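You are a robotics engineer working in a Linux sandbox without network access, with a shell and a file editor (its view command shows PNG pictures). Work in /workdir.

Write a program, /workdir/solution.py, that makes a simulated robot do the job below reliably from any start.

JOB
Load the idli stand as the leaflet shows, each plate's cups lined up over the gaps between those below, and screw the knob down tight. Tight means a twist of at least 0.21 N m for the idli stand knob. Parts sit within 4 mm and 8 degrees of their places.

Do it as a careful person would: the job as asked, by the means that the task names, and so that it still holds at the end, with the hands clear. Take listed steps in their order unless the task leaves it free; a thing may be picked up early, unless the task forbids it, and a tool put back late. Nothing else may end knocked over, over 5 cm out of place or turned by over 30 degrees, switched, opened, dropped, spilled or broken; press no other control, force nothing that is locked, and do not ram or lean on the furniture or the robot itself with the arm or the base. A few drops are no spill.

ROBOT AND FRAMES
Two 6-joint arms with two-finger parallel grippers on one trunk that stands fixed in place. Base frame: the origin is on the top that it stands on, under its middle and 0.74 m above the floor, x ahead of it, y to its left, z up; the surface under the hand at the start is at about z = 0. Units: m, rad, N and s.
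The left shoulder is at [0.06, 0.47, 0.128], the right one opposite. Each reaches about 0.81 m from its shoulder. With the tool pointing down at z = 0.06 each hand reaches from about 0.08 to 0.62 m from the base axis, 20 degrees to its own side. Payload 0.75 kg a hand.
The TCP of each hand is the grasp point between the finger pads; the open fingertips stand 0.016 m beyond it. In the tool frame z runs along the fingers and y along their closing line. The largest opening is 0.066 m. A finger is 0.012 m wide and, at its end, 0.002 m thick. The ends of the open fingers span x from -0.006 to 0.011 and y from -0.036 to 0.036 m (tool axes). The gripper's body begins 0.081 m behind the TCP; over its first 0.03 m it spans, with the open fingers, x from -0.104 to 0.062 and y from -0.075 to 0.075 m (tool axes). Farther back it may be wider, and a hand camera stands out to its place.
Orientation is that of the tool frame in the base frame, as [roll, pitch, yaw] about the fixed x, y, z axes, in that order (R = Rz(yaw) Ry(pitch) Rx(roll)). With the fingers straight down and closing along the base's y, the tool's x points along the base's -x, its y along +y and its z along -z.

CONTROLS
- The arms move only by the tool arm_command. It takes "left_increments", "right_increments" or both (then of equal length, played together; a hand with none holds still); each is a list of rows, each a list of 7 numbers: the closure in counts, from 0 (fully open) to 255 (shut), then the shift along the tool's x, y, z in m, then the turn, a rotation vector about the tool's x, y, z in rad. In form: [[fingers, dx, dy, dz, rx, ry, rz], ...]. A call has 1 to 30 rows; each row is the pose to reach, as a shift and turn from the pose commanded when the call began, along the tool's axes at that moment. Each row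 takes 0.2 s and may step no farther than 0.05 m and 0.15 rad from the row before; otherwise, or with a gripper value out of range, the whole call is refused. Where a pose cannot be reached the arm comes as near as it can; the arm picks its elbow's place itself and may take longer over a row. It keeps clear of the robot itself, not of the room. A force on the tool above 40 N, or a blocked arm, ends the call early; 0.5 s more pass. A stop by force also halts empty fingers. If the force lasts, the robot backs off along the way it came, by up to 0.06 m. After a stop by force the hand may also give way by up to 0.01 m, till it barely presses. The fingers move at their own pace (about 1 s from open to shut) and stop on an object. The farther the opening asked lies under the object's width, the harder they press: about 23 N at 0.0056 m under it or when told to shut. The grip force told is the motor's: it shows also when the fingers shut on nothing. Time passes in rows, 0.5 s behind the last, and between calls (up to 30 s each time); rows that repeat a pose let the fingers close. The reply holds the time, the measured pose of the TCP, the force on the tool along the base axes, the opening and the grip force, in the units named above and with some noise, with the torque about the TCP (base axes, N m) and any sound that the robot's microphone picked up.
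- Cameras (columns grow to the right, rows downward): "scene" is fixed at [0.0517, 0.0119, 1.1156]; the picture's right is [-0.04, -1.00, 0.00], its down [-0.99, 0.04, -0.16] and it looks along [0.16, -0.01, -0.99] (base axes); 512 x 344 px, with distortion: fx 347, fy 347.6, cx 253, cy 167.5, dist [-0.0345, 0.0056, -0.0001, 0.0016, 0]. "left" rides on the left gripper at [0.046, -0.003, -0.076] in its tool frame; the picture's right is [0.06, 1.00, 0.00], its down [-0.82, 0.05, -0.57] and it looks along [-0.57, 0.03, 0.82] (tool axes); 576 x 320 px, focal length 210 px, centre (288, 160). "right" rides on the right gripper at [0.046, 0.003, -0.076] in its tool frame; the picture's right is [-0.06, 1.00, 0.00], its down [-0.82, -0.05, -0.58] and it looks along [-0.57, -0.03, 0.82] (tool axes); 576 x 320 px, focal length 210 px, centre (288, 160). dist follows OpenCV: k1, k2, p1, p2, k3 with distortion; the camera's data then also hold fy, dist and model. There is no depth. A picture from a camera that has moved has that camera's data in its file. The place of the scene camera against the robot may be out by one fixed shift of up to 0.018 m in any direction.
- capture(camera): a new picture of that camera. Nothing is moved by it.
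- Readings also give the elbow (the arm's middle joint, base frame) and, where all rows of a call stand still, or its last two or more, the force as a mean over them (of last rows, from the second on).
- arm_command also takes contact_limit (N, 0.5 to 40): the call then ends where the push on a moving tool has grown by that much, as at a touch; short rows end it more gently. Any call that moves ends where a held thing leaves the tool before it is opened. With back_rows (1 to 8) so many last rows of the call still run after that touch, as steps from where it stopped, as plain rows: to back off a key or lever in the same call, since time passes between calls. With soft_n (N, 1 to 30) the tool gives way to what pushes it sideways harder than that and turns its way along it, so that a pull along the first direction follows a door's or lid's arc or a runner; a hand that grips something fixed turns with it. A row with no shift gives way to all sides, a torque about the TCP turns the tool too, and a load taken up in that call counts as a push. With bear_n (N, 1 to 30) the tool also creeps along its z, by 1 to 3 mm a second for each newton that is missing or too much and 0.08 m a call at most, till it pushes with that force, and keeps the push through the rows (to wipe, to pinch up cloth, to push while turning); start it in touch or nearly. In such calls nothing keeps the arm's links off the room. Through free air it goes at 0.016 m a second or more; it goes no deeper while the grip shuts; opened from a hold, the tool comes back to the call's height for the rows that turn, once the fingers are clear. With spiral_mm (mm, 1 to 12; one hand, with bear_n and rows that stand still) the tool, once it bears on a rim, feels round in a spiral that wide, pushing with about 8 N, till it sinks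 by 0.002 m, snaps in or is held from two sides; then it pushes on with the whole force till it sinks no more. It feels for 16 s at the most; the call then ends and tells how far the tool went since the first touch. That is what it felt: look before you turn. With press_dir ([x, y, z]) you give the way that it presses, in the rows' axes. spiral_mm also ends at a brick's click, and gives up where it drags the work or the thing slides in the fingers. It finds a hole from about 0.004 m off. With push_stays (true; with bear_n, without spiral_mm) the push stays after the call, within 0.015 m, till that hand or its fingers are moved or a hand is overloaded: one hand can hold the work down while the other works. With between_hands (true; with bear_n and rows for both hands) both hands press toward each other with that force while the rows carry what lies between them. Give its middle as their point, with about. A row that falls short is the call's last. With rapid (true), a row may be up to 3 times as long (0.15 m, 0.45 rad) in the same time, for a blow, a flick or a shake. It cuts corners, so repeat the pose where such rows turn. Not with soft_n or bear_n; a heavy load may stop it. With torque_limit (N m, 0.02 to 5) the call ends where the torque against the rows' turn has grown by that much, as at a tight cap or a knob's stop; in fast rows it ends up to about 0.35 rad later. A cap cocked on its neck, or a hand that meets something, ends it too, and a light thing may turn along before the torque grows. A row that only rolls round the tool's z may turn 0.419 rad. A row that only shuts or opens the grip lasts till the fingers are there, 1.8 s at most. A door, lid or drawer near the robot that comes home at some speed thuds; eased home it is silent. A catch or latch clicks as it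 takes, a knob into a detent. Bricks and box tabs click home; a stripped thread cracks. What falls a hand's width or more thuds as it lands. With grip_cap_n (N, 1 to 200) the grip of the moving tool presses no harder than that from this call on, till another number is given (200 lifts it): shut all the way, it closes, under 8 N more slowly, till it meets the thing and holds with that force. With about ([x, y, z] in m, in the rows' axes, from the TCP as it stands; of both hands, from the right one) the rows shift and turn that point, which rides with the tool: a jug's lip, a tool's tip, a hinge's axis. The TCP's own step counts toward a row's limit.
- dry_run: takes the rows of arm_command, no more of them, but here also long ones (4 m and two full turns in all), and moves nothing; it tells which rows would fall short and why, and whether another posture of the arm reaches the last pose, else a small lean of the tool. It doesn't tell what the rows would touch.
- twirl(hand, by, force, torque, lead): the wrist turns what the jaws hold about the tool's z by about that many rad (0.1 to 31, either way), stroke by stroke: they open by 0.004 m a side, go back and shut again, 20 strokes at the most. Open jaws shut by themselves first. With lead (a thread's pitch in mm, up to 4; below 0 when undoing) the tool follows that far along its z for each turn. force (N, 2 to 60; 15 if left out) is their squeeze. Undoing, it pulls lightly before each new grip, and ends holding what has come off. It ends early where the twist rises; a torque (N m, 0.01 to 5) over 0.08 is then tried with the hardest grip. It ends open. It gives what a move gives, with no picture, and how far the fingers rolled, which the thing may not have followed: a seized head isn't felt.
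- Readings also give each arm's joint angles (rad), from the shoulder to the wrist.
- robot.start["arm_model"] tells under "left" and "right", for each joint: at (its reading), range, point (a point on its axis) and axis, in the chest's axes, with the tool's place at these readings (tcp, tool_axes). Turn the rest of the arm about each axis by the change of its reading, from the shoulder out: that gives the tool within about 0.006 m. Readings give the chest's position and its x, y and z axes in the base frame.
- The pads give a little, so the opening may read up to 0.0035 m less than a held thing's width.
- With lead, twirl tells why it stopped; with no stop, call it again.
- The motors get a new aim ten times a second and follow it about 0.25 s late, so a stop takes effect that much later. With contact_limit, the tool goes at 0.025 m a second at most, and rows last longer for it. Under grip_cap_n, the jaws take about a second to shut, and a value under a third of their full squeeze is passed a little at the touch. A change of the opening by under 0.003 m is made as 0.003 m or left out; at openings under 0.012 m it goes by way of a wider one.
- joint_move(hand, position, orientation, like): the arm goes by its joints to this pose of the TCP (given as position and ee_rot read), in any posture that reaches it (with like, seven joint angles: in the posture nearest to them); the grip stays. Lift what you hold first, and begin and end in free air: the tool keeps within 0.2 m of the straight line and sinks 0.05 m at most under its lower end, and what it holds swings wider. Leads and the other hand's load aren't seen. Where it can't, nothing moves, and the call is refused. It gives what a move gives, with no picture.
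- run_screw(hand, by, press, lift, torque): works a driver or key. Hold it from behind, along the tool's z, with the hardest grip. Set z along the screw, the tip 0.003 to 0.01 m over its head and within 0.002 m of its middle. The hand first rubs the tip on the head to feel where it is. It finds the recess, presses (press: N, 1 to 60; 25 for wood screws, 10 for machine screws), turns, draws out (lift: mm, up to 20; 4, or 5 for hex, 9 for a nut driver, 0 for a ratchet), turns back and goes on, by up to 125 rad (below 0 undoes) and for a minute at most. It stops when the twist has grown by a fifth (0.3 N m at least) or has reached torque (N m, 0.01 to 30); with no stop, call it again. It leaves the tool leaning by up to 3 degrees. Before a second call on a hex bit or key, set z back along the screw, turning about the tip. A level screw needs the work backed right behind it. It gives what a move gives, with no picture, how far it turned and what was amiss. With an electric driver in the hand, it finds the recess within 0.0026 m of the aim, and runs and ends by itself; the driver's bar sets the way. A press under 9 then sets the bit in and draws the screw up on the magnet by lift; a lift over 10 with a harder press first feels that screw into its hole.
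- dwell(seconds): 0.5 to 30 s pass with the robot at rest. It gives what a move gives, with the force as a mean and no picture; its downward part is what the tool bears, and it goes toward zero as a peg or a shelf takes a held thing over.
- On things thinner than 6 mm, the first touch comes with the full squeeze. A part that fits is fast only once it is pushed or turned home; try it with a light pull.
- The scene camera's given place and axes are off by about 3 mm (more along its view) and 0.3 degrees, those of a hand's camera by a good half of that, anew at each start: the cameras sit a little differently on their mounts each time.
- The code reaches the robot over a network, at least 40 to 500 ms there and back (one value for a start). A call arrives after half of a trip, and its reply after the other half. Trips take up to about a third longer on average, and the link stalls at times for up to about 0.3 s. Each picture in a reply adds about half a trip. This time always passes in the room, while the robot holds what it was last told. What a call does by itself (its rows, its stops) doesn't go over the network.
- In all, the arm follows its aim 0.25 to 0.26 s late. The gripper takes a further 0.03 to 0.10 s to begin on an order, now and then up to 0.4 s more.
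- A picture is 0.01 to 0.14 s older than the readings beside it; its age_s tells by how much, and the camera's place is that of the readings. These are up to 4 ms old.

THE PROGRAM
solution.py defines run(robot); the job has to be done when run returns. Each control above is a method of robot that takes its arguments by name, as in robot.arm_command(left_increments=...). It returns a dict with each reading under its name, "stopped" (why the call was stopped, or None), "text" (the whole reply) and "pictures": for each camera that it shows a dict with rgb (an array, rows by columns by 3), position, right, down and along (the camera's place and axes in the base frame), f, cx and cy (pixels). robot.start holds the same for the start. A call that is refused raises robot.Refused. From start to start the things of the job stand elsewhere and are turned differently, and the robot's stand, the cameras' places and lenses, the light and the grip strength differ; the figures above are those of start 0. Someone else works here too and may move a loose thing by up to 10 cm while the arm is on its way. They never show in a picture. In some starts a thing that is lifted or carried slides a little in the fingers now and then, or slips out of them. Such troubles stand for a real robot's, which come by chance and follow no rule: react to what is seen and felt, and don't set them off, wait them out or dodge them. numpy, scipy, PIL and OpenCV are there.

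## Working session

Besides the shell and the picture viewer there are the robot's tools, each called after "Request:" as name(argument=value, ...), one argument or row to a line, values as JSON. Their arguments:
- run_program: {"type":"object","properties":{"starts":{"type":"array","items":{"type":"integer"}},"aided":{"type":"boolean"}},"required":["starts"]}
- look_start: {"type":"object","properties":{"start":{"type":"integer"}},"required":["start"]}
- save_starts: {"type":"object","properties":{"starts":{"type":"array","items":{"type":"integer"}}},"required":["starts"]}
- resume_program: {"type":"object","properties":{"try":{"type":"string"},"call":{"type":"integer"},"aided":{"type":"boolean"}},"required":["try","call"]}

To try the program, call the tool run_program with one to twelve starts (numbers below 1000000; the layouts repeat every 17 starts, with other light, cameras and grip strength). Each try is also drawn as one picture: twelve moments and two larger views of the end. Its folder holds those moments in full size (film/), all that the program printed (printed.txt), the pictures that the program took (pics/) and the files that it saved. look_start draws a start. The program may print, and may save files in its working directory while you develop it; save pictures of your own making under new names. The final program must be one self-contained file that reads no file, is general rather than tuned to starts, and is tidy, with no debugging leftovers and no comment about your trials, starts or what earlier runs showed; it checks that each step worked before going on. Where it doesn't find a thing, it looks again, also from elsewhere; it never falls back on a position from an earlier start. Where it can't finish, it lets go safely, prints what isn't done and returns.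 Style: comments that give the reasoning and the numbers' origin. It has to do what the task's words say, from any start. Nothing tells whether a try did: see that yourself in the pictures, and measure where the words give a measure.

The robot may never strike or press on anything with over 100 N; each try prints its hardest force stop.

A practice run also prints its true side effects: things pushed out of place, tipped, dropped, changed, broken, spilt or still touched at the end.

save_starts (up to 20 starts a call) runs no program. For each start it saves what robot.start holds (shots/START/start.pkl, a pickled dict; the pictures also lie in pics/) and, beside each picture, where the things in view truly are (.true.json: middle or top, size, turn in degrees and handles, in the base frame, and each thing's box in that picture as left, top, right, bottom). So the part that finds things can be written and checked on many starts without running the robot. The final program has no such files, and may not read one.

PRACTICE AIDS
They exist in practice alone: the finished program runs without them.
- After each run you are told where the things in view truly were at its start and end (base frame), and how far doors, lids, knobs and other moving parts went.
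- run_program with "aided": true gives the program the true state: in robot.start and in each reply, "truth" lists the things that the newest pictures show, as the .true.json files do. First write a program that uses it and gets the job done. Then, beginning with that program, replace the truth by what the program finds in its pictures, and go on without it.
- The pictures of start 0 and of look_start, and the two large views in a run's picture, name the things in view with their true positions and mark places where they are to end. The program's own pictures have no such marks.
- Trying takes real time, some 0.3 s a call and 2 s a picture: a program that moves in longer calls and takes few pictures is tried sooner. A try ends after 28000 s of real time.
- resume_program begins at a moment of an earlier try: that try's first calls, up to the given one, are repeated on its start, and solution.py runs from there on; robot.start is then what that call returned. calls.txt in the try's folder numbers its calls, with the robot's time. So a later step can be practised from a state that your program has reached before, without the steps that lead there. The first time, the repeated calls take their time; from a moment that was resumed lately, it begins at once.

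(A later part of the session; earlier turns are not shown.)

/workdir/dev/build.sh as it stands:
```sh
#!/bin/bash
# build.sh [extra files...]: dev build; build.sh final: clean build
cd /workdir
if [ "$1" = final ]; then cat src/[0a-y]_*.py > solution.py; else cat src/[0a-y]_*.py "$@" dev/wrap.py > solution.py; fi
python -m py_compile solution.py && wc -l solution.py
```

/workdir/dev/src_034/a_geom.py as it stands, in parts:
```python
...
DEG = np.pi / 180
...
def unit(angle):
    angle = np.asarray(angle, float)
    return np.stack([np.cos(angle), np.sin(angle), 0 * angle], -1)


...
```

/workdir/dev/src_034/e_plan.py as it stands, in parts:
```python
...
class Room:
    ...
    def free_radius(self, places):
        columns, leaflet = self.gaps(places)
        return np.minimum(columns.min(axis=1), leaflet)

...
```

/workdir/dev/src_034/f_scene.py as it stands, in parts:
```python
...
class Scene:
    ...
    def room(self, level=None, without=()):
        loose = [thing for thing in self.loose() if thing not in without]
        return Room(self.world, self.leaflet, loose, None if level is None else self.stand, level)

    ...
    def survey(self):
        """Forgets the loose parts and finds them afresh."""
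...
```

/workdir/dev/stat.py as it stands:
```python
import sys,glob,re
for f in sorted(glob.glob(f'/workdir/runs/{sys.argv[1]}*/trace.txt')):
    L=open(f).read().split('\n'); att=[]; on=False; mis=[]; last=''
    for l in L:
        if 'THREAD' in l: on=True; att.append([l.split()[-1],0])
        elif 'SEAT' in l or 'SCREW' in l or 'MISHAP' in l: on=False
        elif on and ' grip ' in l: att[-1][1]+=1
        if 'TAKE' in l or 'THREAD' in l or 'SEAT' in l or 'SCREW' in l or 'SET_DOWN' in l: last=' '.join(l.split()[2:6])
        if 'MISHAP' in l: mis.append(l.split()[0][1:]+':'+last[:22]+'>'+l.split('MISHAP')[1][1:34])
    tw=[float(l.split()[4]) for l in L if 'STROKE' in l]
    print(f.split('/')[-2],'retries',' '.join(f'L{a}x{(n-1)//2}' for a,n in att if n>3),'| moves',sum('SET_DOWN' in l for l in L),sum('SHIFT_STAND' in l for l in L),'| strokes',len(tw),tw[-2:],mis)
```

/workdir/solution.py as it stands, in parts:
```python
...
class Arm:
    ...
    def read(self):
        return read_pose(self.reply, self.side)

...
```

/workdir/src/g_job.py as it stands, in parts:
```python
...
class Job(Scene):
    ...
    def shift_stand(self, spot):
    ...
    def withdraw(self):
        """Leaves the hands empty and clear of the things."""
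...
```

Request:
run_program(
  starts=[111,112,113,114,115,116,117,118,119,120,121,122],
  aided=true,
)

```text
start 111: the program ran to its end; ended at 1148 s after 836 calls; force stops 0; side effects: none; picture: runs/035_start111/film.png
truly, at the start (base frame, m): idli stand middle [0.37, 0.023, 0.081], turned -165.0 degrees; plate spacer middle [0.087, 0.125, 0.009], turned 164.0 degrees; filled idli plate middle [0.4, 0.225, 0.014], turned -82.0 degrees; plate spacer middle [0.193, 0.061, 0.009], turned 72.0 degrees; filled idli plate middle [0.34, -0.17, 0.014], turned 163.0 degrees; plate spacer middle [0.237, 0.11, 0.009], turned 142.0 degrees; filled idli plate middle [0.253, 0.405, 0.014], turned -64.0 degrees; plate spacer middle [0.194, -0.066, 0.009], turned 87.0 degrees; filled idli plate middle [0.366, -0.413, 0.014], turned 64.0 degrees; locking collar middle [0.241, 0.064, 0.005], turned 160.0 degrees; idli stand knob middle [0.192, 0.001, 0.013], turned -96.0 degrees; idli stand leaflet middle [0.609, 0.033, 0.133], turned -89.0 degrees
truly, at the end (base frame, m): idli stand middle [0.362, 0.051, 0.081], turned -170.0 degrees; filled idli plate middle [0.362, 0.051, 0.03], turned -6.0 degrees; filled idli plate middle [0.362, 0.051, 0.062], turned -141.0 degrees; filled idli plate middle [0.362, 0.052, 0.094], turned 173.0 degrees; filled idli plate middle [0.362, 0.051, 0.126], turned 38.0 degrees; locking collar middle [0.362, 0.051, 0.144], turned 107.0 degrees; idli stand knob middle [0.362, 0.051, 0.162], turned -18.0 degrees
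Trying again: the spacer is not where it was seen.
The stand is loaded and the knob is tight.
calls 836 t 1148.2 level 10 tight True

start 112: the program ran to its end; ended at 1209 s after 858 calls; force stops 0; side effects: none; picture: runs/035_start112/film.png
truly, at the start (base frame, m): idli stand middle [0.357, -0.01, 0.081], turned -83.0 degrees; plate spacer middle [0.202, 0.066, 0.009], turned 177.0 degrees; filled idli plate middle [0.4, 0.175, 0.014], turned -82.0 degrees; plate spacer middle [0.252, -0.213, 0.009], turned 160.0 degrees; filled idli plate middle [0.39, -0.191, 0.014], turned -102.0 degrees; plate spacer middle [0.15, -0.095, 0.009], turned -172.0 degrees; filled idli plate middle [0.249, 0.295, 0.014], turned -90.0 degrees; plate spacer middle [0.154, -0.235, 0.009], turned -132.0 degrees; filled idli plate middle [0.327, -0.371, 0.014], turned -121.0 degrees; locking collar middle [0.196, 0.136, 0.005], turned 35.0 degrees; idli stand knob middle [0.237, -0.13, 0.013], turned -71.0 degrees; idli stand leaflet middle [0.615, -0.035, 0.133], turned -90.0 degrees
truly, at the end (base frame, m): idli stand middle [0.336, -0.051, 0.081], turned -93.0 degrees; filled idli plate middle [0.335, -0.051, 0.062], turned -57.0 degrees; filled idli plate middle [0.335, -0.051, 0.03], turned 169.0 degrees; filled idli plate middle [0.336, -0.052, 0.126], turned -57.0 degrees; filled idli plate middle [0.335, -0.051, 0.094], turned 168.0 degrees; locking collar middle [0.335, -0.051, 0.144], turned 68.0 degrees; idli stand knob middle [0.336, -0.051, 0.162], turned 99.0 degrees
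Trying again: the left arm stopped: stopped in row 4 (left hand): the held thing left the tool; the commanded pose is now the measured one.
The stand is loaded and the knob is tight.
calls 858 t 1208.8 level 10 tight True

start 113: the program ran to its end; ended at 1314 s after 821 calls; force stops 0; side effects: none; picture: runs/035_start113/film.png
truly, at the start (base frame, m): idli stand middle [0.313, -0.067, 0.081], turned -88.0 degrees; plate spacer middle [0.113, -0.152, 0.009], turned -160.0 degrees; filled idli plate middle [0.384, 0.113, 0.014], turned -90.0 degrees; plate spacer middle [0.153, 0.001, 0.009], turned 37.0 degrees; filled idli plate middle [0.359, -0.247, 0.014], turned -97.0 degrees; plate spacer middle [0.258, 0.068, 0.009], turned -159.0 degrees; filled idli plate middle [0.381, 0.348, 0.014], turned -135.0 degrees; plate spacer middle [0.101, -0.34, 0.009], turned -166.0 degrees; filled idli plate middle [0.273, -0.395, 0.014], turned -87.0 degrees; locking collar middle [0.189, 0.071, 0.005], turned -158.0 degrees; idli stand knob middle [0.135, -0.055, 0.013], turned -76.0 degrees; idli stand leaflet middle [0.614, -0.048, 0.133], turned -91.0 degrees
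truly, at the end (base frame, m): idli stand middle [0.314, -0.073, 0.081], turned -98.0 degrees; filled idli plate middle [0.314, -0.073, 0.062], turned -55.0 degrees; filled idli plate middle [0.315, -0.073, 0.03], turned 171.0 degrees; filled idli plate middle [0.314, -0.073, 0.126], turned 125.0 degrees; filled idli plate middle [0.314, -0.074, 0.094], turned 170.0 degrees; locking collar middle [0.314, -0.074, 0.144], turned -154.0 degrees; idli stand knob middle [0.314, -0.073, 0.162], turned 106.0 degrees
Trying again: the plate is not where it was seen.
The stand is loaded and the knob is tight.
calls 821 t 1313.5 level 10 tight True

start 114: the program ran to its end; ended at 1293 s after 840 calls; force stops 0; side effects: none; picture: runs/035_start114/film.png
truly, at the start (base frame, m): idli stand middle [0.32, -0.059, 0.081], turned -89.0 degrees; plate spacer middle [0.15, -0.059, 0.009], turned -93.0 degrees; filled idli plate middle [0.382, 0.145, 0.014], turned -82.0 degrees; plate spacer middle [0.392, -0.424, 0.009], turned -46.0 degrees; filled idli plate middle [0.4, -0.245, 0.014], turned -104.0 degrees; plate spacer middle [0.268, -0.191, 0.009], turned -157.0 degrees; filled idli plate middle [0.207, 0.312, 0.014], turned -80.0 degrees; plate spacer middle [0.151, -0.117, 0.009], turned -168.0 degrees; filled idli plate middle [0.273, -0.426, 0.014], turned -91.0 degrees; locking collar middle [0.231, 0.099, 0.005], turned -111.0 degrees; idli stand knob middle [0.184, -0.003, 0.013], turned -83.0 degrees; idli stand leaflet middle [0.609, -0.06, 0.133], turned -90.0 degrees
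truly, at the end (base frame, m): idli stand middle [0.319, -0.049, 0.081], turned -104.0 degrees; filled idli plate middle [0.319, -0.048, 0.062], turned -151.0 degrees; filled idli plate middle [0.32, -0.049, 0.03], turned 165.0 degrees; filled idli plate middle [0.319, -0.048, 0.126], turned 29.0 degrees; filled idli plate middle [0.319, -0.048, 0.094], turned 164.0 degrees; locking collar middle [0.319, -0.048, 0.144], turned -146.0 degrees; idli stand knob middle [0.319, -0.049, 0.162], turned -158.0 degrees
Trying again: the spacer is not where it was seen.
Trying again: the right arm stopped: stopped in row 4 (right hand): the held thing left the tool; the commanded pose is now the measured one.
The stand is loaded and the knob is tight.
calls 840 t 1293.0 level 10 tight True

start 115: the program ran to its end; ended at 1064 s after 754 calls; force stops 0; side effects: none; picture: runs/035_start115/film.png
truly, at the start (base frame, m): idli stand middle [0.31, -0.01, 0.081], turned -90.0 degrees; plate spacer middle [0.417, -0.017, 0.009], turned -180.0 degrees; filled idli plate middle [0.378, 0.181, 0.014], turned 0.0 degrees; plate spacer middle [0.09, 0.087, 0.009], turned 164.0 degrees; filled idli plate middle [0.377, -0.173, 0.014], turned -91.0 degrees; plate spacer middle [0.043, 0.207, 0.009], turned 7.0 degrees; filled idli plate middle [0.256, 0.423, 0.014], turned 20.0 degrees; plate spacer middle [0.227, 0.153, 0.009], turned 88.0 degrees; filled idli plate middle [0.38, -0.39, 0.014], turned -62.0 degrees; locking collar middle [0.226, -0.139, 0.005], turned 101.0 degrees; idli stand knob middle [0.137, -0.019, 0.013], turned -114.0 degrees; idli stand leaflet middle [0.612, 0.013, 0.133], turned -89.0 degrees
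truly, at the end (base frame, m): idli stand middle [0.292, -0.026, 0.081], turned -93.0 degrees; filled idli plate middle [0.293, -0.026, 0.062], turned 42.0 degrees; filled idli plate middle [0.292, -0.027, 0.03], turned 177.0 degrees; filled idli plate middle [0.293, -0.026, 0.126], turned -139.0 degrees; filled idli plate middle [0.293, -0.026, 0.094], turned -94.0 degrees; locking collar middle [0.292, -0.026, 0.144], turned 123.0 degrees; idli stand knob middle [0.292, -0.026, 0.162], turned 152.0 degrees
The stand is loaded and the knob is tight.
calls 754 t 1063.7 level 10 tight True

start 116: the program ran to its end; ended at 1203 s after 744 calls; force stops 0; side effects: none; picture: runs/035_start116/film.png
truly, at the start (base frame, m): idli stand middle [0.346, 0.045, 0.081], turned -84.0 degrees; plate spacer middle [0.202, 0.057, 0.009], turned -74.0 degrees; filled idli plate middle [0.369, 0.217, 0.014], turned -94.0 degrees; plate spacer middle [0.137, 0.095, 0.009], turned 14.0 degrees; filled idli plate middle [0.376, -0.137, 0.014], turned -85.0 degrees; plate spacer middle [0.104, -0.063, 0.009], turned 106.0 degrees; filled idli plate middle [0.271, 0.438, 0.014], turned -129.0 degrees; plate spacer middle [0.186, -0.098, 0.009], turned 27.0 degrees; filled idli plate middle [0.145, -0.273, 0.014], turned 35.0 degrees; locking collar middle [0.242, 0.257, 0.005], turned 125.0 degrees; idli stand knob middle [0.145, 0.022, 0.013], turned -110.0 degrees; idli stand leaflet middle [0.615, 0.022, 0.133], turned -90.0 degrees
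truly, at the end (base frame, m): idli stand middle [0.342, 0.047, 0.081], turned -87.0 degrees; filled idli plate middle [0.342, 0.046, 0.062], turned -138.0 degrees; filled idli plate middle [0.342, 0.047, 0.03], turned -3.0 degrees; filled idli plate middle [0.341, 0.047, 0.126], turned -49.0 degrees; filled idli plate middle [0.342, 0.047, 0.094], turned 87.0 degrees; locking collar middle [0.341, 0.047, 0.144], turned 76.0 degrees; idli stand knob middle [0.342, 0.047, 0.162], turned 43.0 degrees
Trying again: the plate is not where it was seen.
The stand is loaded and the knob is tight.
calls 744 t 1202.7 level 10 tight True

start 117: the program ran to its end; ended at 1320 s after 910 calls; force stops 0; side effects: none; picture: runs/035_start117/film.png
truly, at the start (base frame, m): idli stand middle [0.312, -0.001, 0.081], turned -95.0 degrees; plate spacer middle [0.21, -0.113, 0.009], turned -107.0 degrees; filled idli plate middle [0.405, 0.192, 0.014], turned -88.0 degrees; plate spacer middle [0.075, -0.107, 0.009], turned -106.0 degrees; filled idli plate middle [0.398, -0.222, 0.014], turned -92.0 degrees; plate spacer middle [0.274, 0.097, 0.009], turned -67.0 degrees; filled idli plate middle [0.23, 0.3, 0.014], turned -38.0 degrees; plate spacer middle [0.227, -0.297, 0.009], turned 179.0 degrees; filled idli plate middle [0.257, -0.45, 0.014], turned 104.0 degrees; locking collar middle [0.463, 0.055, 0.005], turned 8.0 degrees; idli stand knob middle [0.206, 0.036, 0.013], turned -111.0 degrees; idli stand leaflet middle [0.612, 0.009, 0.133], turned -90.0 degrees
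truly, at the end (base frame, m): idli stand middle [0.295, -0.02, 0.081], turned -97.0 degrees; filled idli plate middle [0.294, -0.02, 0.062], turned -48.0 degrees; filled idli plate middle [0.296, -0.02, 0.03], turned 177.0 degrees; filled idli plate middle [0.294, -0.02, 0.094], turned -93.0 degrees; filled idli plate middle [0.295, -0.02, 0.126], turned 41.0 degrees; locking collar middle [0.295, -0.02, 0.144], turned 19.0 degrees; idli stand knob middle [0.295, -0.02, 0.162], turned 17.0 degrees
Trying again: the right arm stopped: stopped in row 8 (right hand): the held thing left the tool; the commanded pose is now the measured one.
The stand is loaded and the knob is tight.
calls 910 t 1320.1 level 10 tight True

start 118: the program ran to its end; ended at 1304 s after 878 calls; force stops 0; side effects: none; picture: runs/035_start118/film.png
truly, at the start (base frame, m): idli stand middle [0.322, -0.003, 0.081], turned -99.0 degrees; plate spacer middle [0.242, 0.121, 0.009], turned 31.0 degrees; filled idli plate middle [0.4, 0.189, 0.014], turned -87.0 degrees; plate spacer middle [0.2, 0.18, 0.009], turned 110.0 degrees; filled idli plate middle [0.382, -0.206, 0.014], turned -106.0 degrees; plate spacer middle [0.445, -0.053, 0.009], turned 11.0 degrees; filled idli plate middle [0.22, 0.333, 0.014], turned -67.0 degrees; plate spacer middle [0.183, 0.092, 0.009], turned -110.0 degrees; filled idli plate middle [0.173, -0.296, 0.014], turned -98.0 degrees; locking collar middle [0.154, -0.057, 0.005], turned 0.0 degrees; idli stand knob middle [0.205, -0.143, 0.013], turned -94.0 degrees; idli stand leaflet middle [0.609, -0.01, 0.133], turned -90.0 degrees
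truly, at the end (base frame, m): idli stand middle [0.313, -0.036, 0.081], turned -117.0 degrees; filled idli plate middle [0.313, -0.036, 0.062], turned -57.0 degrees; filled idli plate middle [0.312, -0.036, 0.03], turned -102.0 degrees; filled idli plate middle [0.314, -0.035, 0.126], turned 32.0 degrees; filled idli plate middle [0.313, -0.035, 0.094], turned 168.0 degrees; locking collar middle [0.313, -0.036, 0.144], turned 30.0 degrees; idli stand knob middle [0.313, -0.036, 0.162], turned 85.0 degrees
Trying again: the knob is not where it was seen.
The stand is loaded and the knob is tight.
calls 878 t 1304.3 level 10 tight True

start 119: the program ran to its end; ended at 1208 s after 720 calls; force stops 0; side effects: none; picture: runs/035_start119/film.png
truly, at the start (base frame, m): idli stand middle [0.309, 0.042, 0.081], turned -92.0 degrees; plate spacer middle [0.467, 0.034, 0.009], turned 110.0 degrees; filled idli plate middle [0.359, 0.229, 0.014], turned -92.0 degrees; plate spacer middle [0.161, 0.188, 0.009], turned 74.0 degrees; filled idli plate middle [0.379, -0.136, 0.014], turned -8.0 degrees; plate spacer middle [0.237, 0.14, 0.009], turned 112.0 degrees; filled idli plate middle [0.363, 0.477, 0.014], turned -77.0 degrees; plate spacer middle [0.22, -0.12, 0.009], turned -22.0 degrees; filled idli plate middle [0.149, -0.296, 0.014], turned 160.0 degrees; locking collar middle [0.41, 0.097, 0.005], turned 117.0 degrees; idli stand knob middle [0.142, 0.049, 0.013], turned -66.0 degrees; idli stand leaflet middle [0.61, 0.047, 0.133], turned -91.0 degrees
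truly, at the end (base frame, m): idli stand middle [0.31, 0.042, 0.081], turned -93.0 degrees; filled idli plate middle [0.311, 0.041, 0.062], turned -137.0 degrees; filled idli plate middle [0.311, 0.041, 0.03], turned 89.0 degrees; filled idli plate middle [0.311, 0.042, 0.126], turned -136.0 degrees; filled idli plate middle [0.311, 0.042, 0.094], turned 0.0 degrees; locking collar middle [0.311, 0.042, 0.144], turned -174.0 degrees; idli stand knob middle [0.31, 0.042, 0.162], turned 87.0 degrees
The stand is loaded and the knob is tight.
calls 720 t 1208.0 level 10 tight True

start 120: the program ran to its end; ended at 1435 s after 782 calls; force stops 0; side effects: none; picture: runs/035_start120/film.png
truly, at the start (base frame, m): idli stand middle [0.3, -0.008, 0.081], turned 86.0 degrees; plate spacer middle [0.083, 0.046, 0.009], turned 63.0 degrees; filled idli plate middle [0.4, 0.175, 0.014], turned -82.0 degrees; plate spacer middle [0.42, 0.051, 0.009], turned -44.0 degrees; filled idli plate middle [0.391, -0.19, 0.014], turned -95.0 degrees; plate spacer middle [0.184, 0.069, 0.009], turned 136.0 degrees; filled idli plate middle [0.329, 0.359, 0.014], turned -64.0 degrees; plate spacer middle [0.249, -0.183, 0.009], turned -116.0 degrees; filled idli plate middle [0.322, -0.392, 0.014], turned -92.0 degrees; locking collar middle [0.251, 0.168, 0.005], turned 126.0 degrees; idli stand knob middle [0.197, -0.009, 0.013], turned -118.0 degrees; idli stand leaflet middle [0.615, 0.086, 0.133], turned -91.0 degrees
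truly, at the end (base frame, m): idli stand middle [0.304, -0.034, 0.081], turned 83.0 degrees; filled idli plate middle [0.303, -0.034, 0.062], turned -46.0 degrees; filled idli plate middle [0.304, -0.033, 0.03], turned 179.0 degrees; filled idli plate middle [0.303, -0.034, 0.126], turned -45.0 degrees; filled idli plate middle [0.303, -0.034, 0.094], turned 0.0 degrees; locking collar middle [0.304, -0.034, 0.144], turned 160.0 degrees; idli stand knob middle [0.304, -0.034, 0.162], turned -29.0 degrees
The stand is loaded and the knob is tight.
calls 782 t 1434.4 level 10 tight True

start 121: the program ran to its end; ended at 1282 s after 906 calls; force stops 0; side effects: none; picture: runs/035_start121/film.png
truly, at the start (base frame, m): idli stand middle [0.31, -0.01, 0.081], turned -90.0 degrees; filled idli plate middle [0.381, 0.185, 0.014], turned -105.0 degrees; plate spacer middle [0.265, -0.096, 0.009], turned 121.0 degrees; filled idli plate middle [0.37, -0.219, 0.014], turned -99.0 degrees; filled idli plate middle [0.267, 0.433, 0.014], turned 161.0 degrees; filled idli plate middle [0.292, -0.442, 0.014], turned 8.0 degrees; locking collar middle [0.221, 0.086, 0.005], turned 85.0 degrees; idli stand knob middle [0.174, -0.052, 0.013], turned -86.0 degrees; idli stand leaflet middle [0.609, -0.01, 0.133], turned -90.0 degrees
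truly, at the end (base frame, m): idli stand middle [0.313, 0.038, 0.081], turned -95.0 degrees; filled idli plate middle [0.313, 0.038, 0.03], turned -5.0 degrees; filled idli plate middle [0.312, 0.037, 0.062], turned -140.0 degrees; filled idli plate middle [0.312, 0.038, 0.094], turned -5.0 degrees; filled idli plate middle [0.312, 0.037, 0.126], turned 131.0 degrees; locking collar middle [0.312, 0.038, 0.144], turned 45.0 degrees; idli stand knob middle [0.313, 0.038, 0.162], turned -115.0 degrees
Trying again: the fingers did not get round the spacer.
The stand is loaded and the knob is tight.
calls 906 t 1281.7 level 10 tight True

start 122: the program ran to its end; ended at 1133 s after 842 calls; force stops 0; side effects: none; picture: runs/035_start122/film.png
truly, at the start (base frame, m): idli stand middle [0.26, -0.068, 0.081], turned -90.0 degrees; plate spacer middle [0.049, -0.078, 0.009], turned 60.0 degrees; filled idli plate middle [0.353, 0.103, 0.014], turned -93.0 degrees; plate spacer middle [0.081, -0.009, 0.009], turned 179.0 degrees; filled idli plate middle [0.349, -0.269, 0.014], turned -97.0 degrees; plate spacer middle [0.133, -0.021, 0.009], turned 76.0 degrees; filled idli plate middle [0.3, 0.324, 0.014], turned -58.0 degrees; plate spacer middle [0.093, -0.222, 0.009], turned 91.0 degrees; filled idli plate middle [0.271, -0.512, 0.014], turned -11.0 degrees; locking collar middle [0.108, -0.125, 0.005], turned 11.0 degrees; idli stand knob middle [0.214, -0.224, 0.013], turned -79.0 degrees; idli stand leaflet middle [0.568, -0.072, 0.133], turned -90.0 degrees
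truly, at the end (base frame, m): idli stand middle [0.258, -0.065, 0.081], turned -91.0 degrees; filled idli plate middle [0.257, -0.065, 0.03], turned 180.0 degrees; filled idli plate middle [0.259, -0.064, 0.062], turned -46.0 degrees; filled idli plate middle [0.257, -0.065, 0.094], turned 179.0 degrees; filled idli plate middle [0.258, -0.065, 0.126], turned 134.0 degrees; locking collar middle [0.258, -0.064, 0.144], turned 25.0 degrees; idli stand knob middle [0.258, -0.065, 0.162], turned 32.0 degrees
The stand is loaded and the knob is tight.
calls 842 t 1133.3 level 10 tight True
```

```bash
cd /workdir; python dev/stat.py 035 | cut -c1-250; for s in 112 121 111 118; do echo == $s; grep -h "SHIFT_STAND\|MISHAP\|SCREW" runs/035_start$s/trace.txt | cut -c1-150; grep -h "TRUTH" runs/035_start$s/trace.txt | sed -E 's/(TRUTH).*(stand \[[^]]*\] [0-9.]+ y[0-9.]+).*/\2/' | cut -c1-60 | awk '{k=$4$5} k!=p{print} {p=k}'; done
```

```text
035_start111 retries L0x2 L2x2 L5x2 L6x2 L8x2 | moves 0 1 | strokes 9 [0.058, 0.275] ['404:TAKE 6 left spacer>the spacer is not where it was se']
035_start112 retries L2x2 L3x2 | moves 1 1 | strokes 9 [0.052, 0.33] ['481:TAKE 7 left plate>the left arm stopped: stopped in ']
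035_start113 retries L5x2 | moves 1 0 | strokes 9 [0.049, 0.264] ['351:TAKE 5 right plate>the plate is not where it was see']
035_start114 retries  | moves 1 0 | strokes 10 [0.2, 0.291] ['165:TAKE 2 right spacer>the spacer is not where it was se', '363:TAKE 5 right plate>the right arm stopped: stopped in']
035_start115 retries  | moves 0 1 | strokes 10 [0.117, 0.295] []
035_start116 retries  | moves 0 0 | strokes 9 [0.175, 0.265] ['86:TAKE 1 left plate>the plate is not where it was see']
035_start117 retries L3x5 | moves 1 1 | strokes 10 [0.146, 0.266] ['522:THREAD 7>the right arm stopped: stopped in']
035_start118 retries L1x2 L3x3 L6x2 | moves 1 1 | strokes 10 [0.062, 0.275] ['593:TAKE 9 right knob>the knob is not where it was seen']
035_start119 retries L6x3 | moves 0 0 | strokes 9 [0.068, 0.297] []
035_start120 retries  | moves 1 1 | strokes 9 [0.058, 0.29] []
035_start121 retries L3x2 L7x2 L8x5 | moves 1 1 | strokes 9 [0.069, 0.282] ['202:TAKE 2 right spacer>the fingers did not get round the']
035_start122 retries L0x7 L2x5 L7x2 | moves 0 0 | strokes 9 [0.089, 0.264] []
== 112
[29 61] SHIFT_STAND 0 [336.39 -38.03   0.  ]
[481 696] MISHAP the left arm stopped: stopped in row 4 (left hand): the held thing left the tool; the commanded pose is now the measured one
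[642 935] SCREW
[29 61] stand [0.357, -0.01] 0.0 y7.0
[52 99] stand [0.336, -0.036] 0.0 y8.0
[138 228] stand [0.336, -0.037] 0.0 y8.0
[259 394] stand [0.335, -0.036] 0.0 y8.0
[326 480] stand [0.335, -0.037] 0.0 y8.0
[855 1201] stand [0.336, -0.051] 0.0 y87.0
== 121
[29 61] SHIFT_STAND 0 [311.1  24.6   0. ]
[202 327] MISHAP the fingers did not get round the spacer
[691 1007] SCREW
[29 61] stand [0.31, -0.01] 0.0 y0.0
[51 93] stand [0.311, 0.026] 0.0 y0.0
[186 300] stand [0.311, 0.027] 0.0 y0.0
[279 451] stand [0.313, 0.029] 0.0 y0.0
[450 694] stand [0.312, 0.031] 0.0 y0.0
[499 759] stand [0.314, 0.034] 0.0 y0.0
[562 848] stand [0.314, 0.033] 0.0 y0.0
[660 968] stand [0.313, 0.033] 0.0 y0.0
[902 1271] stand [0.313, 0.038] 0.0 y85.0
== 111
[29 60] SHIFT_STAND 0 [355.    56.82   0.  ]
[404 562] MISHAP the spacer is not where it was seen
[627 890] SCREW
[29 60] stand [0.37, 0.023] 0.0 y15.0
[51 92] stand [0.355, 0.052] 0.0 y14.0
[114 173] stand [0.355, 0.053] 0.0 y14.0
[169 247] stand [0.356, 0.052] 0.0 y15.0
[232 322] stand [0.356, 0.053] 0.0 y14.0
[488 697] stand [0.356, 0.054] 0.0 y14.0
[832 1139] stand [0.362, 0.051] 0.0 y10.0
== 118
[59 152] SHIFT_STAND 0 [309.45 -32.47   0.  ]
[593 906] MISHAP the knob is not where it was seen
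[650 1004] SCREW
[59 152] stand [0.322, -0.003] 0.0 y81.0
[82 188] stand [0.305, -0.035] 0.0 y76.0
[218 378] stand [0.305, -0.036] 0.0 y76.0
[498 769] stand [0.305, -0.035] 0.0 y76.0
[875 1296] stand [0.313, -0.036] 0.0 y63.0
```

```bash
cd /workdir; cat > dev/x6.py <<'E'


def run(robot):
    job = Job(robot)
    job.survey()
    spots = job.rod + 0.075 * unit(np.arange(36) * 10 * DEG)
    free = job.room().free_radius(spots)
    print("free", free.max())
    job.shift_stand(spots[free.argmax()])
    job.withdraw()
E
dev/build.sh dev/x6.py; grep STROKE runs/035_start112/trace.txt | cut -c1-100; grep "roll" runs/035_start112/trace.txt | sed -E 's/ None//; s/\| pl.*//' | cut -c1-150 | tail -42
```

```text
1893 solution.py
[653 948] STROKE twist 0.039 knob [336.81 -43.58 155.85] yaw 41.7
[678 980] STROKE twist 0.041 knob [337.55 -49.07 155.36] yaw 35.9
[700 1009] STROKE twist 0.047 knob [337.09 -49.79 154.46] yaw 35.8
[722 1038] STROKE twist 0.048 knob [337.01 -49.96 153.58] yaw 35.7
[746 1069] STROKE twist 0.056 knob [336.49 -50.47 152.58] yaw 35.9
[771 1102] STROKE twist 0.039 knob [336.35 -50.74 151.63] yaw 35.9
[796 1134] STROKE twist 0.057 knob [336.57 -50.13 150.67] yaw 35.8
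[821 1166] STROKE twist 0.052 knob [337.14 -50.96 149.73] yaw 34.7
[853 1198] STROKE twist 0.330 knob [336.75 -51.21 149.4 ] yaw 34.1
[767 1098]  roll 0.40 [336.9 -50.8 171.1] [ 1.8 -0.1 15.2] T 0.07 w 0.0293 q5 2.086 aim 2.089 st [0.335, -0.05] y-92 
[768 1100]  roll 0.31 [336.8 -50.8 170.8] [-4.  -7.1  8.6] T 0.04 w 0.0293 q5 2.389 aim 2.400 st [0.335, -0.05] y-92 
[773 1106]  roll -4.71 [334.5 -50.7 169.9] [2.2 3.  4.8] T -0.02 w 0.0502 q5 -2.309 aim -2.312 st [0.335, -0.05] y-92 
[782 1116]  roll 0.40 [337.7 -49.8 173.7] [ -7.2 -11.    9.5] T 0.05 w 0.0293 q5 -1.922 aim -1.917 st [0.335, -0.05] y-92 
[783 1118]  roll 0.40 [337.6 -50.2 173.6] [-5.9 -8.2 10.6] T 0.09 w 0.0293 q5 -1.522 aim -1.517 st [0.335, -0.05] y-92 
[784 1119]  roll 0.40 [337.4 -50.5 173.4] [ -7.2 -10.7   9.5] T 0.07 w 0.0293 q5 -1.122 aim -1.117 st [0.335, -0.05] y-92 
[785 1120]  roll 0.40 [337.1 -50.5 173.3] [-3.  -4.6 12.5] T 0.04 w 0.0293 q5 -0.721 aim -0.717 st [0.335, -0.049] y-92 
[786 1122]  roll 0.40 [336.6 -50.4 173.3] [-5.5 -7.9 13.1] T 0.07 w 0.0293 q5 -0.319 aim -0.317 st [0.335, -0.049] y-92 
[787 1123]  roll 0.40 [336.2 -50.3 173.1] [ 1.6  3.2 19.1] T 0.05 w 0.0293 q5 0.075 aim 0.083 st [0.335, -0.049] y-92 
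[788 1125]  roll 0.40 [335.9 -49.9 173.3] [ 5.1  8.3 21.6] T 0.1 w 0.0293 q5 0.48 aim 0.483 st [0.335, -0.049] y-92 
[789 1126]  roll 0.40 [335.8 -49.5 173.1] [-3.3 -4.1 12.5] T 0.12 w 0.0293 q5 0.874 aim 0.883 st [0.335, -0.049] y-92 
[790 1127]  roll 0.40 [335.9 -48.9 172.8] [-7.  -8.4  9.6] T 0.08 w 0.0293 q5 1.276 aim 1.283 st [0.335, -0.049] y-92 
[791 1129]  roll 0.40 [336.1 -48.5 172.7] [ 2.2  3.1 17.1] T 0.08 w 0.0293 q5 1.679 aim 1.683 st [0.335, -0.049] y-92 
[792 1130]  roll 0.40 [336.5 -48.4 172.7] [-7.2 -7.8  8.2] T 0.05 w 0.0293 q5 2.073 aim 2.083 st [0.335, -0.049] y-92 
[793 1132]  roll 0.32 [336.9 -48.3 172.7] [-10.6 -12.8   5.9] T 0.07 w 0.0293 q5 2.396 aim 2.400 st [0.335, -0.049] y-92 
[798 1138]  roll -4.71 [340.  -48.9 173.5] [-4.8 -6.8 -2.7] T -0.03 w 0.0503 q5 -2.311 aim -2.312 st [0.335, -0.049] y-92 
[807 1149]  roll 0.40 [337.8 -49.4 173.4] [2.1 4.2 1.9] T 0.08 w 0.0293 q5 -1.909 aim -1.906 st [0.335, -0.049] y-92 
[808 1150]  roll 0.40 [337.7 -49.7 173.3] [-2.6 -3.9  0.4] T 0.05 w 0.0293 q5 -1.513 aim -1.506 st [0.335, -0.049] y-92 
[809 1152]  roll 0.40 [337.3 -49.9 173.6] [-1.2 -0.1  0.1] T 0.09 w 0.0293 q5 -1.117 aim -1.106 st [0.335, -0.049] y-92 
[810 1153]  roll 0.40 [337.  -50.  173.6] [5.4 9.3 5.8] T 0.07 w 0.0293 q5 -0.71 aim -0.706 st [0.335, -0.049] y-92 
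[811 1154]  roll 0.40 [336.7 -50.1 173.3] [6.5 9.8 6. ] T 0.06 w 0.0293 q5 -0.311 aim -0.306 st [0.335, -0.049] y-92 
[812 1156]  roll 0.40 [336.4 -50.1 173.2] [-5.6 -5.7  0.3] T 0.03 w 0.0293 q5 0.084 aim 0.094 st [0.335, -0.049] y-92 
[813 1157]  roll 0.40 [336.2 -49.8 173.1] [3.8 7.2 5. ] T 0.09 w 0.0293 q5 0.487 aim 0.494 st [0.335, -0.049] y-92 
[814 1158]  roll 0.40 [336.2 -49.6 173.1] [4.7 7.2 6. ] T 0.1 w 0.0293 q5 0.888 aim 0.894 st [0.335, -0.049] y-92 
[815 1160]  roll 0.40 [336.4 -49.7 173.1] [1.  2.9 0.6] T 0.03 w 0.0293 q5 1.288 aim 1.294 st [0.336, -0.05] y-92 
[816 1161]  roll 0.40 [336.7 -49.9 173. ] [-3.  -3.6  0.4] T 0.04 w 0.0293 q5 1.686 aim 1.694 st [0.336, -0.05] y-93 
[817 1163]  roll 0.40 [337.1 -49.6 172.9] [ 8.2 12.   6.2] T 0.07 w 0.0293 q5 2.089 aim 2.094 st [0.336, -0.05] y-93 
[818 1164]  roll 0.31 [337.2 -49.5 172.9] [5.3 7.5 3.2] T 0.07 w 0.0293 q5 2.395 aim 2.400 st [0.336, -0.05] y-93 
[823 1171]  roll -4.71 [338.4 -50.  176.6] [ 7.8 11.2  2.7] T -0.04 w 0.0503 q5 -2.311 aim -2.312 st [0.336, -0.05] y-93 
[830 1179]  roll 0.40 [338.1 -50.6 172.8] [3.5 6.6 2.8] T 0.07 w 0.0293 q5 -1.92 aim -1.912 st [0.336, -0.05] y-93 
[831 1180]  roll 0.40 [338.1 -51.1 172.9] [2.8 4.8 1.7] T 0.04 w 0.0293 q5 -1.518 aim -1.512 st [0.336, -0.05] y-93 
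[832 1181]  roll 0.40 [337.9 -51.3 172.8] [4.1 7.7 4.1] T 0.06 w 0.0293 q5 -1.122 aim -1.112 st [0.336, -0.05] y-93 
[833 1183]  roll 0.40 [337.6 -51.4 172.8] [-2.8 -1.5  0.1] T 0.05 w 0.0293 q5 -0.723 aim -0.712 st [0.336, -0.05] y-93 
[834 1184]  roll 0.40 [337.2 -51.2 172.5] [ 7.8 14.1  9.7] T 0.13 w 0.0293 q5 -0.323 aim -0.312 st [0.336, -0.05] y-93 
[835 1185]  roll 0.10 [337.1 -51.2 172.5] [1.9 5.4 2.5] T 0.16 w 0.0293 q5 -0.225 aim -0.212 st [0.336, -0.05] y-93 
[837 1187]  roll 0.10 [337.  -51.2 172.5] [-2.  -1.1 -1. ] T 0.15 w 0.0293 q5 -0.126 aim -0.112 st [0.336, -0.05] y-93 
[839 1188]  roll 0.10 [337.  -51.2 172.4] [2.6 5.2 2.7] T 0.19 w 0.0293 q5 -0.028 aim -0.012 st [0.336, -0.05] y-93 
[841 1190]  roll 0.10 [336.9 -51.2 172.4] [2.  3.9 2. ] T 0.23 w 0.0293 q5 0.073 aim 0.088 st [0.336, -0.05] y-93 
[843 1191]  roll 0.10 [336.9 -51.3 172.4] [-4.2 -5.8  1.2] T 0.2 w 0.0293 q5 0.169 aim 0.188 st [0.336, -0.051] y-93 
[845 1192]  roll 0.10 [336.8 -51.3 172.4] [3.6 6.1 3.6] T 0.25 w 0.0293 q5 0.267 aim 0.288 st [0.336, -0.051] y-93 
[847 1194]  roll 0.10 [336.8 -51.2 172.4] [10.3 14.9 10.3] T 0.35 w 0.0293 q5 0.368 aim 0.388 st [0.336, -0.051] y-93 
[849 1195]  roll 0.10 [336.7 -51.2 172.3] [-3.6 -4.  -0.6] T 0.38 w 0.0293 q5 0.457 aim 0.488 st [0.336, -0.051] y-93 
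```

Request:
run_program(
  starts=[112,120],
  aided=true,
)

```text
start 112: the program ran to its end; ended at 110 s after 56 calls; force stops 0; side effects: none; picture: runs/036_start112/film.png
truly, at the start (base frame, m): idli stand middle [0.357, -0.01, 0.081], turned -83.0 degrees; plate spacer middle [0.202, 0.066, 0.009], turned 177.0 degrees; filled idli plate middle [0.4, 0.175, 0.014], turned -82.0 degrees; plate spacer middle [0.252, -0.213, 0.009], turned 160.0 degrees; filled idli plate middle [0.39, -0.191, 0.014], turned -102.0 degrees; plate spacer middle [0.15, -0.095, 0.009], turned -172.0 degrees; filled idli plate middle [0.249, 0.295, 0.014], turned -90.0 degrees; plate spacer middle [0.154, -0.235, 0.009], turned -132.0 degrees; filled idli plate middle [0.327, -0.371, 0.014], turned -121.0 degrees; locking collar middle [0.196, 0.136, 0.005], turned 35.0 degrees; idli stand knob middle [0.237, -0.13, 0.013], turned -71.0 degrees; idli stand leaflet middle [0.615, -0.035, 0.133], turned -90.0 degrees
truly, at the end (base frame, m): idli stand middle [0.286, -0.008, 0.081], turned -82.0 degrees; plate spacer middle [0.202, 0.066, 0.009], turned 177.0 degrees; filled idli plate middle [0.4, 0.175, 0.014], turned -82.0 degrees; plate spacer middle [0.252, -0.213, 0.009], turned 160.0 degrees; filled idli plate middle [0.39, -0.191, 0.014], turned -102.0 degrees; plate spacer middle [0.15, -0.095, 0.009], turned -172.0 degrees; filled idli plate middle [0.249, 0.295, 0.014], turned -90.0 degrees; plate spacer middle [0.154, -0.235, 0.009], turned -132.0 degrees; filled idli plate middle [0.327, -0.371, 0.014], turned -121.0 degrees; locking collar middle [0.196, 0.136, 0.005], turned 35.0 degrees; idli stand knob middle [0.237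, -0.13, 0.013], turned -71.0 degrees
free 0.1022093058665175
calls 56 t 109.9 level 0 tight False

start 120: the program ran to its end; ended at 129 s after 54 calls; force stops 0; side effects: none; picture: runs/036_start120/film.png
truly, at the start (base frame, m): idli stand middle [0.3, -0.008, 0.081], turned 86.0 degrees; plate spacer middle [0.083, 0.046, 0.009], turned 63.0 degrees; filled idli plate middle [0.4, 0.175, 0.014], turned -82.0 degrees; plate spacer middle [0.42, 0.051, 0.009], turned -44.0 degrees; filled idli plate middle [0.391, -0.19, 0.014], turned -95.0 degrees; plate spacer middle [0.184, 0.069, 0.009], turned 136.0 degrees; filled idli plate middle [0.329, 0.359, 0.014], turned -64.0 degrees; plate spacer middle [0.249, -0.183, 0.009], turned -116.0 degrees; filled idli plate middle [0.322, -0.392, 0.014], turned -92.0 degrees; locking collar middle [0.251, 0.168, 0.005], turned 126.0 degrees; idli stand knob middle [0.197, -0.009, 0.013], turned -118.0 degrees; idli stand leaflet middle [0.615, 0.086, 0.133], turned -91.0 degrees
truly, at the end (base frame, m): idli stand middle [0.275, 0.062, 0.081], turned 85.0 degrees; plate spacer middle [0.083, 0.046, 0.009], turned 63.0 degrees; filled idli plate middle [0.4, 0.175, 0.014], turned -82.0 degrees; plate spacer middle [0.42, 0.051, 0.009], turned -44.0 degrees; filled idli plate middle [0.391, -0.19, 0.014], turned -95.0 degrees; plate spacer middle [0.184, 0.069, 0.009], turned 136.0 degrees; filled idli plate middle [0.329, 0.359, 0.014], turned -64.0 degrees; plate spacer middle [0.249, -0.183, 0.009], turned -116.0 degrees; filled idli plate middle [0.322, -0.392, 0.014], turned -92.0 degrees; locking collar middle [0.251, 0.168, 0.005], turned 126.0 degrees; idli stand knob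 middle [0.197, -0.009, 0.013], turned -118.0 degrees
free 0.08163678636942077
calls 54 t 128.7 level 0 tight False
```

```bash
cd /workdir; dev/build.sh final; grep -n "truth\|pickle\|open(\|imwrite\|print(" solution.py; grep -niE "#.*\b(trial|start [0-9]|run [0-9]|earlier|debug|test)" solution.py; md5sum solution.py; cp solution.py dev/final_037.py; python - <<'E'
import ast,re
s=open('/workdir/solution.py').read(); t=ast.parse(s)
names=[]
for n in ast.walk(t):
    if isinstance(n,(ast.FunctionDef,ast.ClassDef)): names.append(n.name)
    if isinstance(n,ast.Assign):
        for g in n.targets:
            for m in ast.walk(g):
                if isinstance(m,ast.Name): names.append(m.id)
                if isinstance(m,ast.Attribute): names.append(m.attr)
print([n for n in set(names) if len(re.findall(r'\b'+n+r'\b',s))<2])
E
```

```text
1756 solution.py
1730:                print(f"Trying again: {mishap}.")
1740:                print(f"While withdrawing: {mishap}.")
1741:        print("Not done: the hands could not be brought to rest.")
1745:            print("The stand is loaded and the knob is tight.")
1749:            print(f"Not done: {missing}the knob is not screwed tight.")
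0fa94ae6caefece7c440f22471f4f2e1  solution.py
['run']
```

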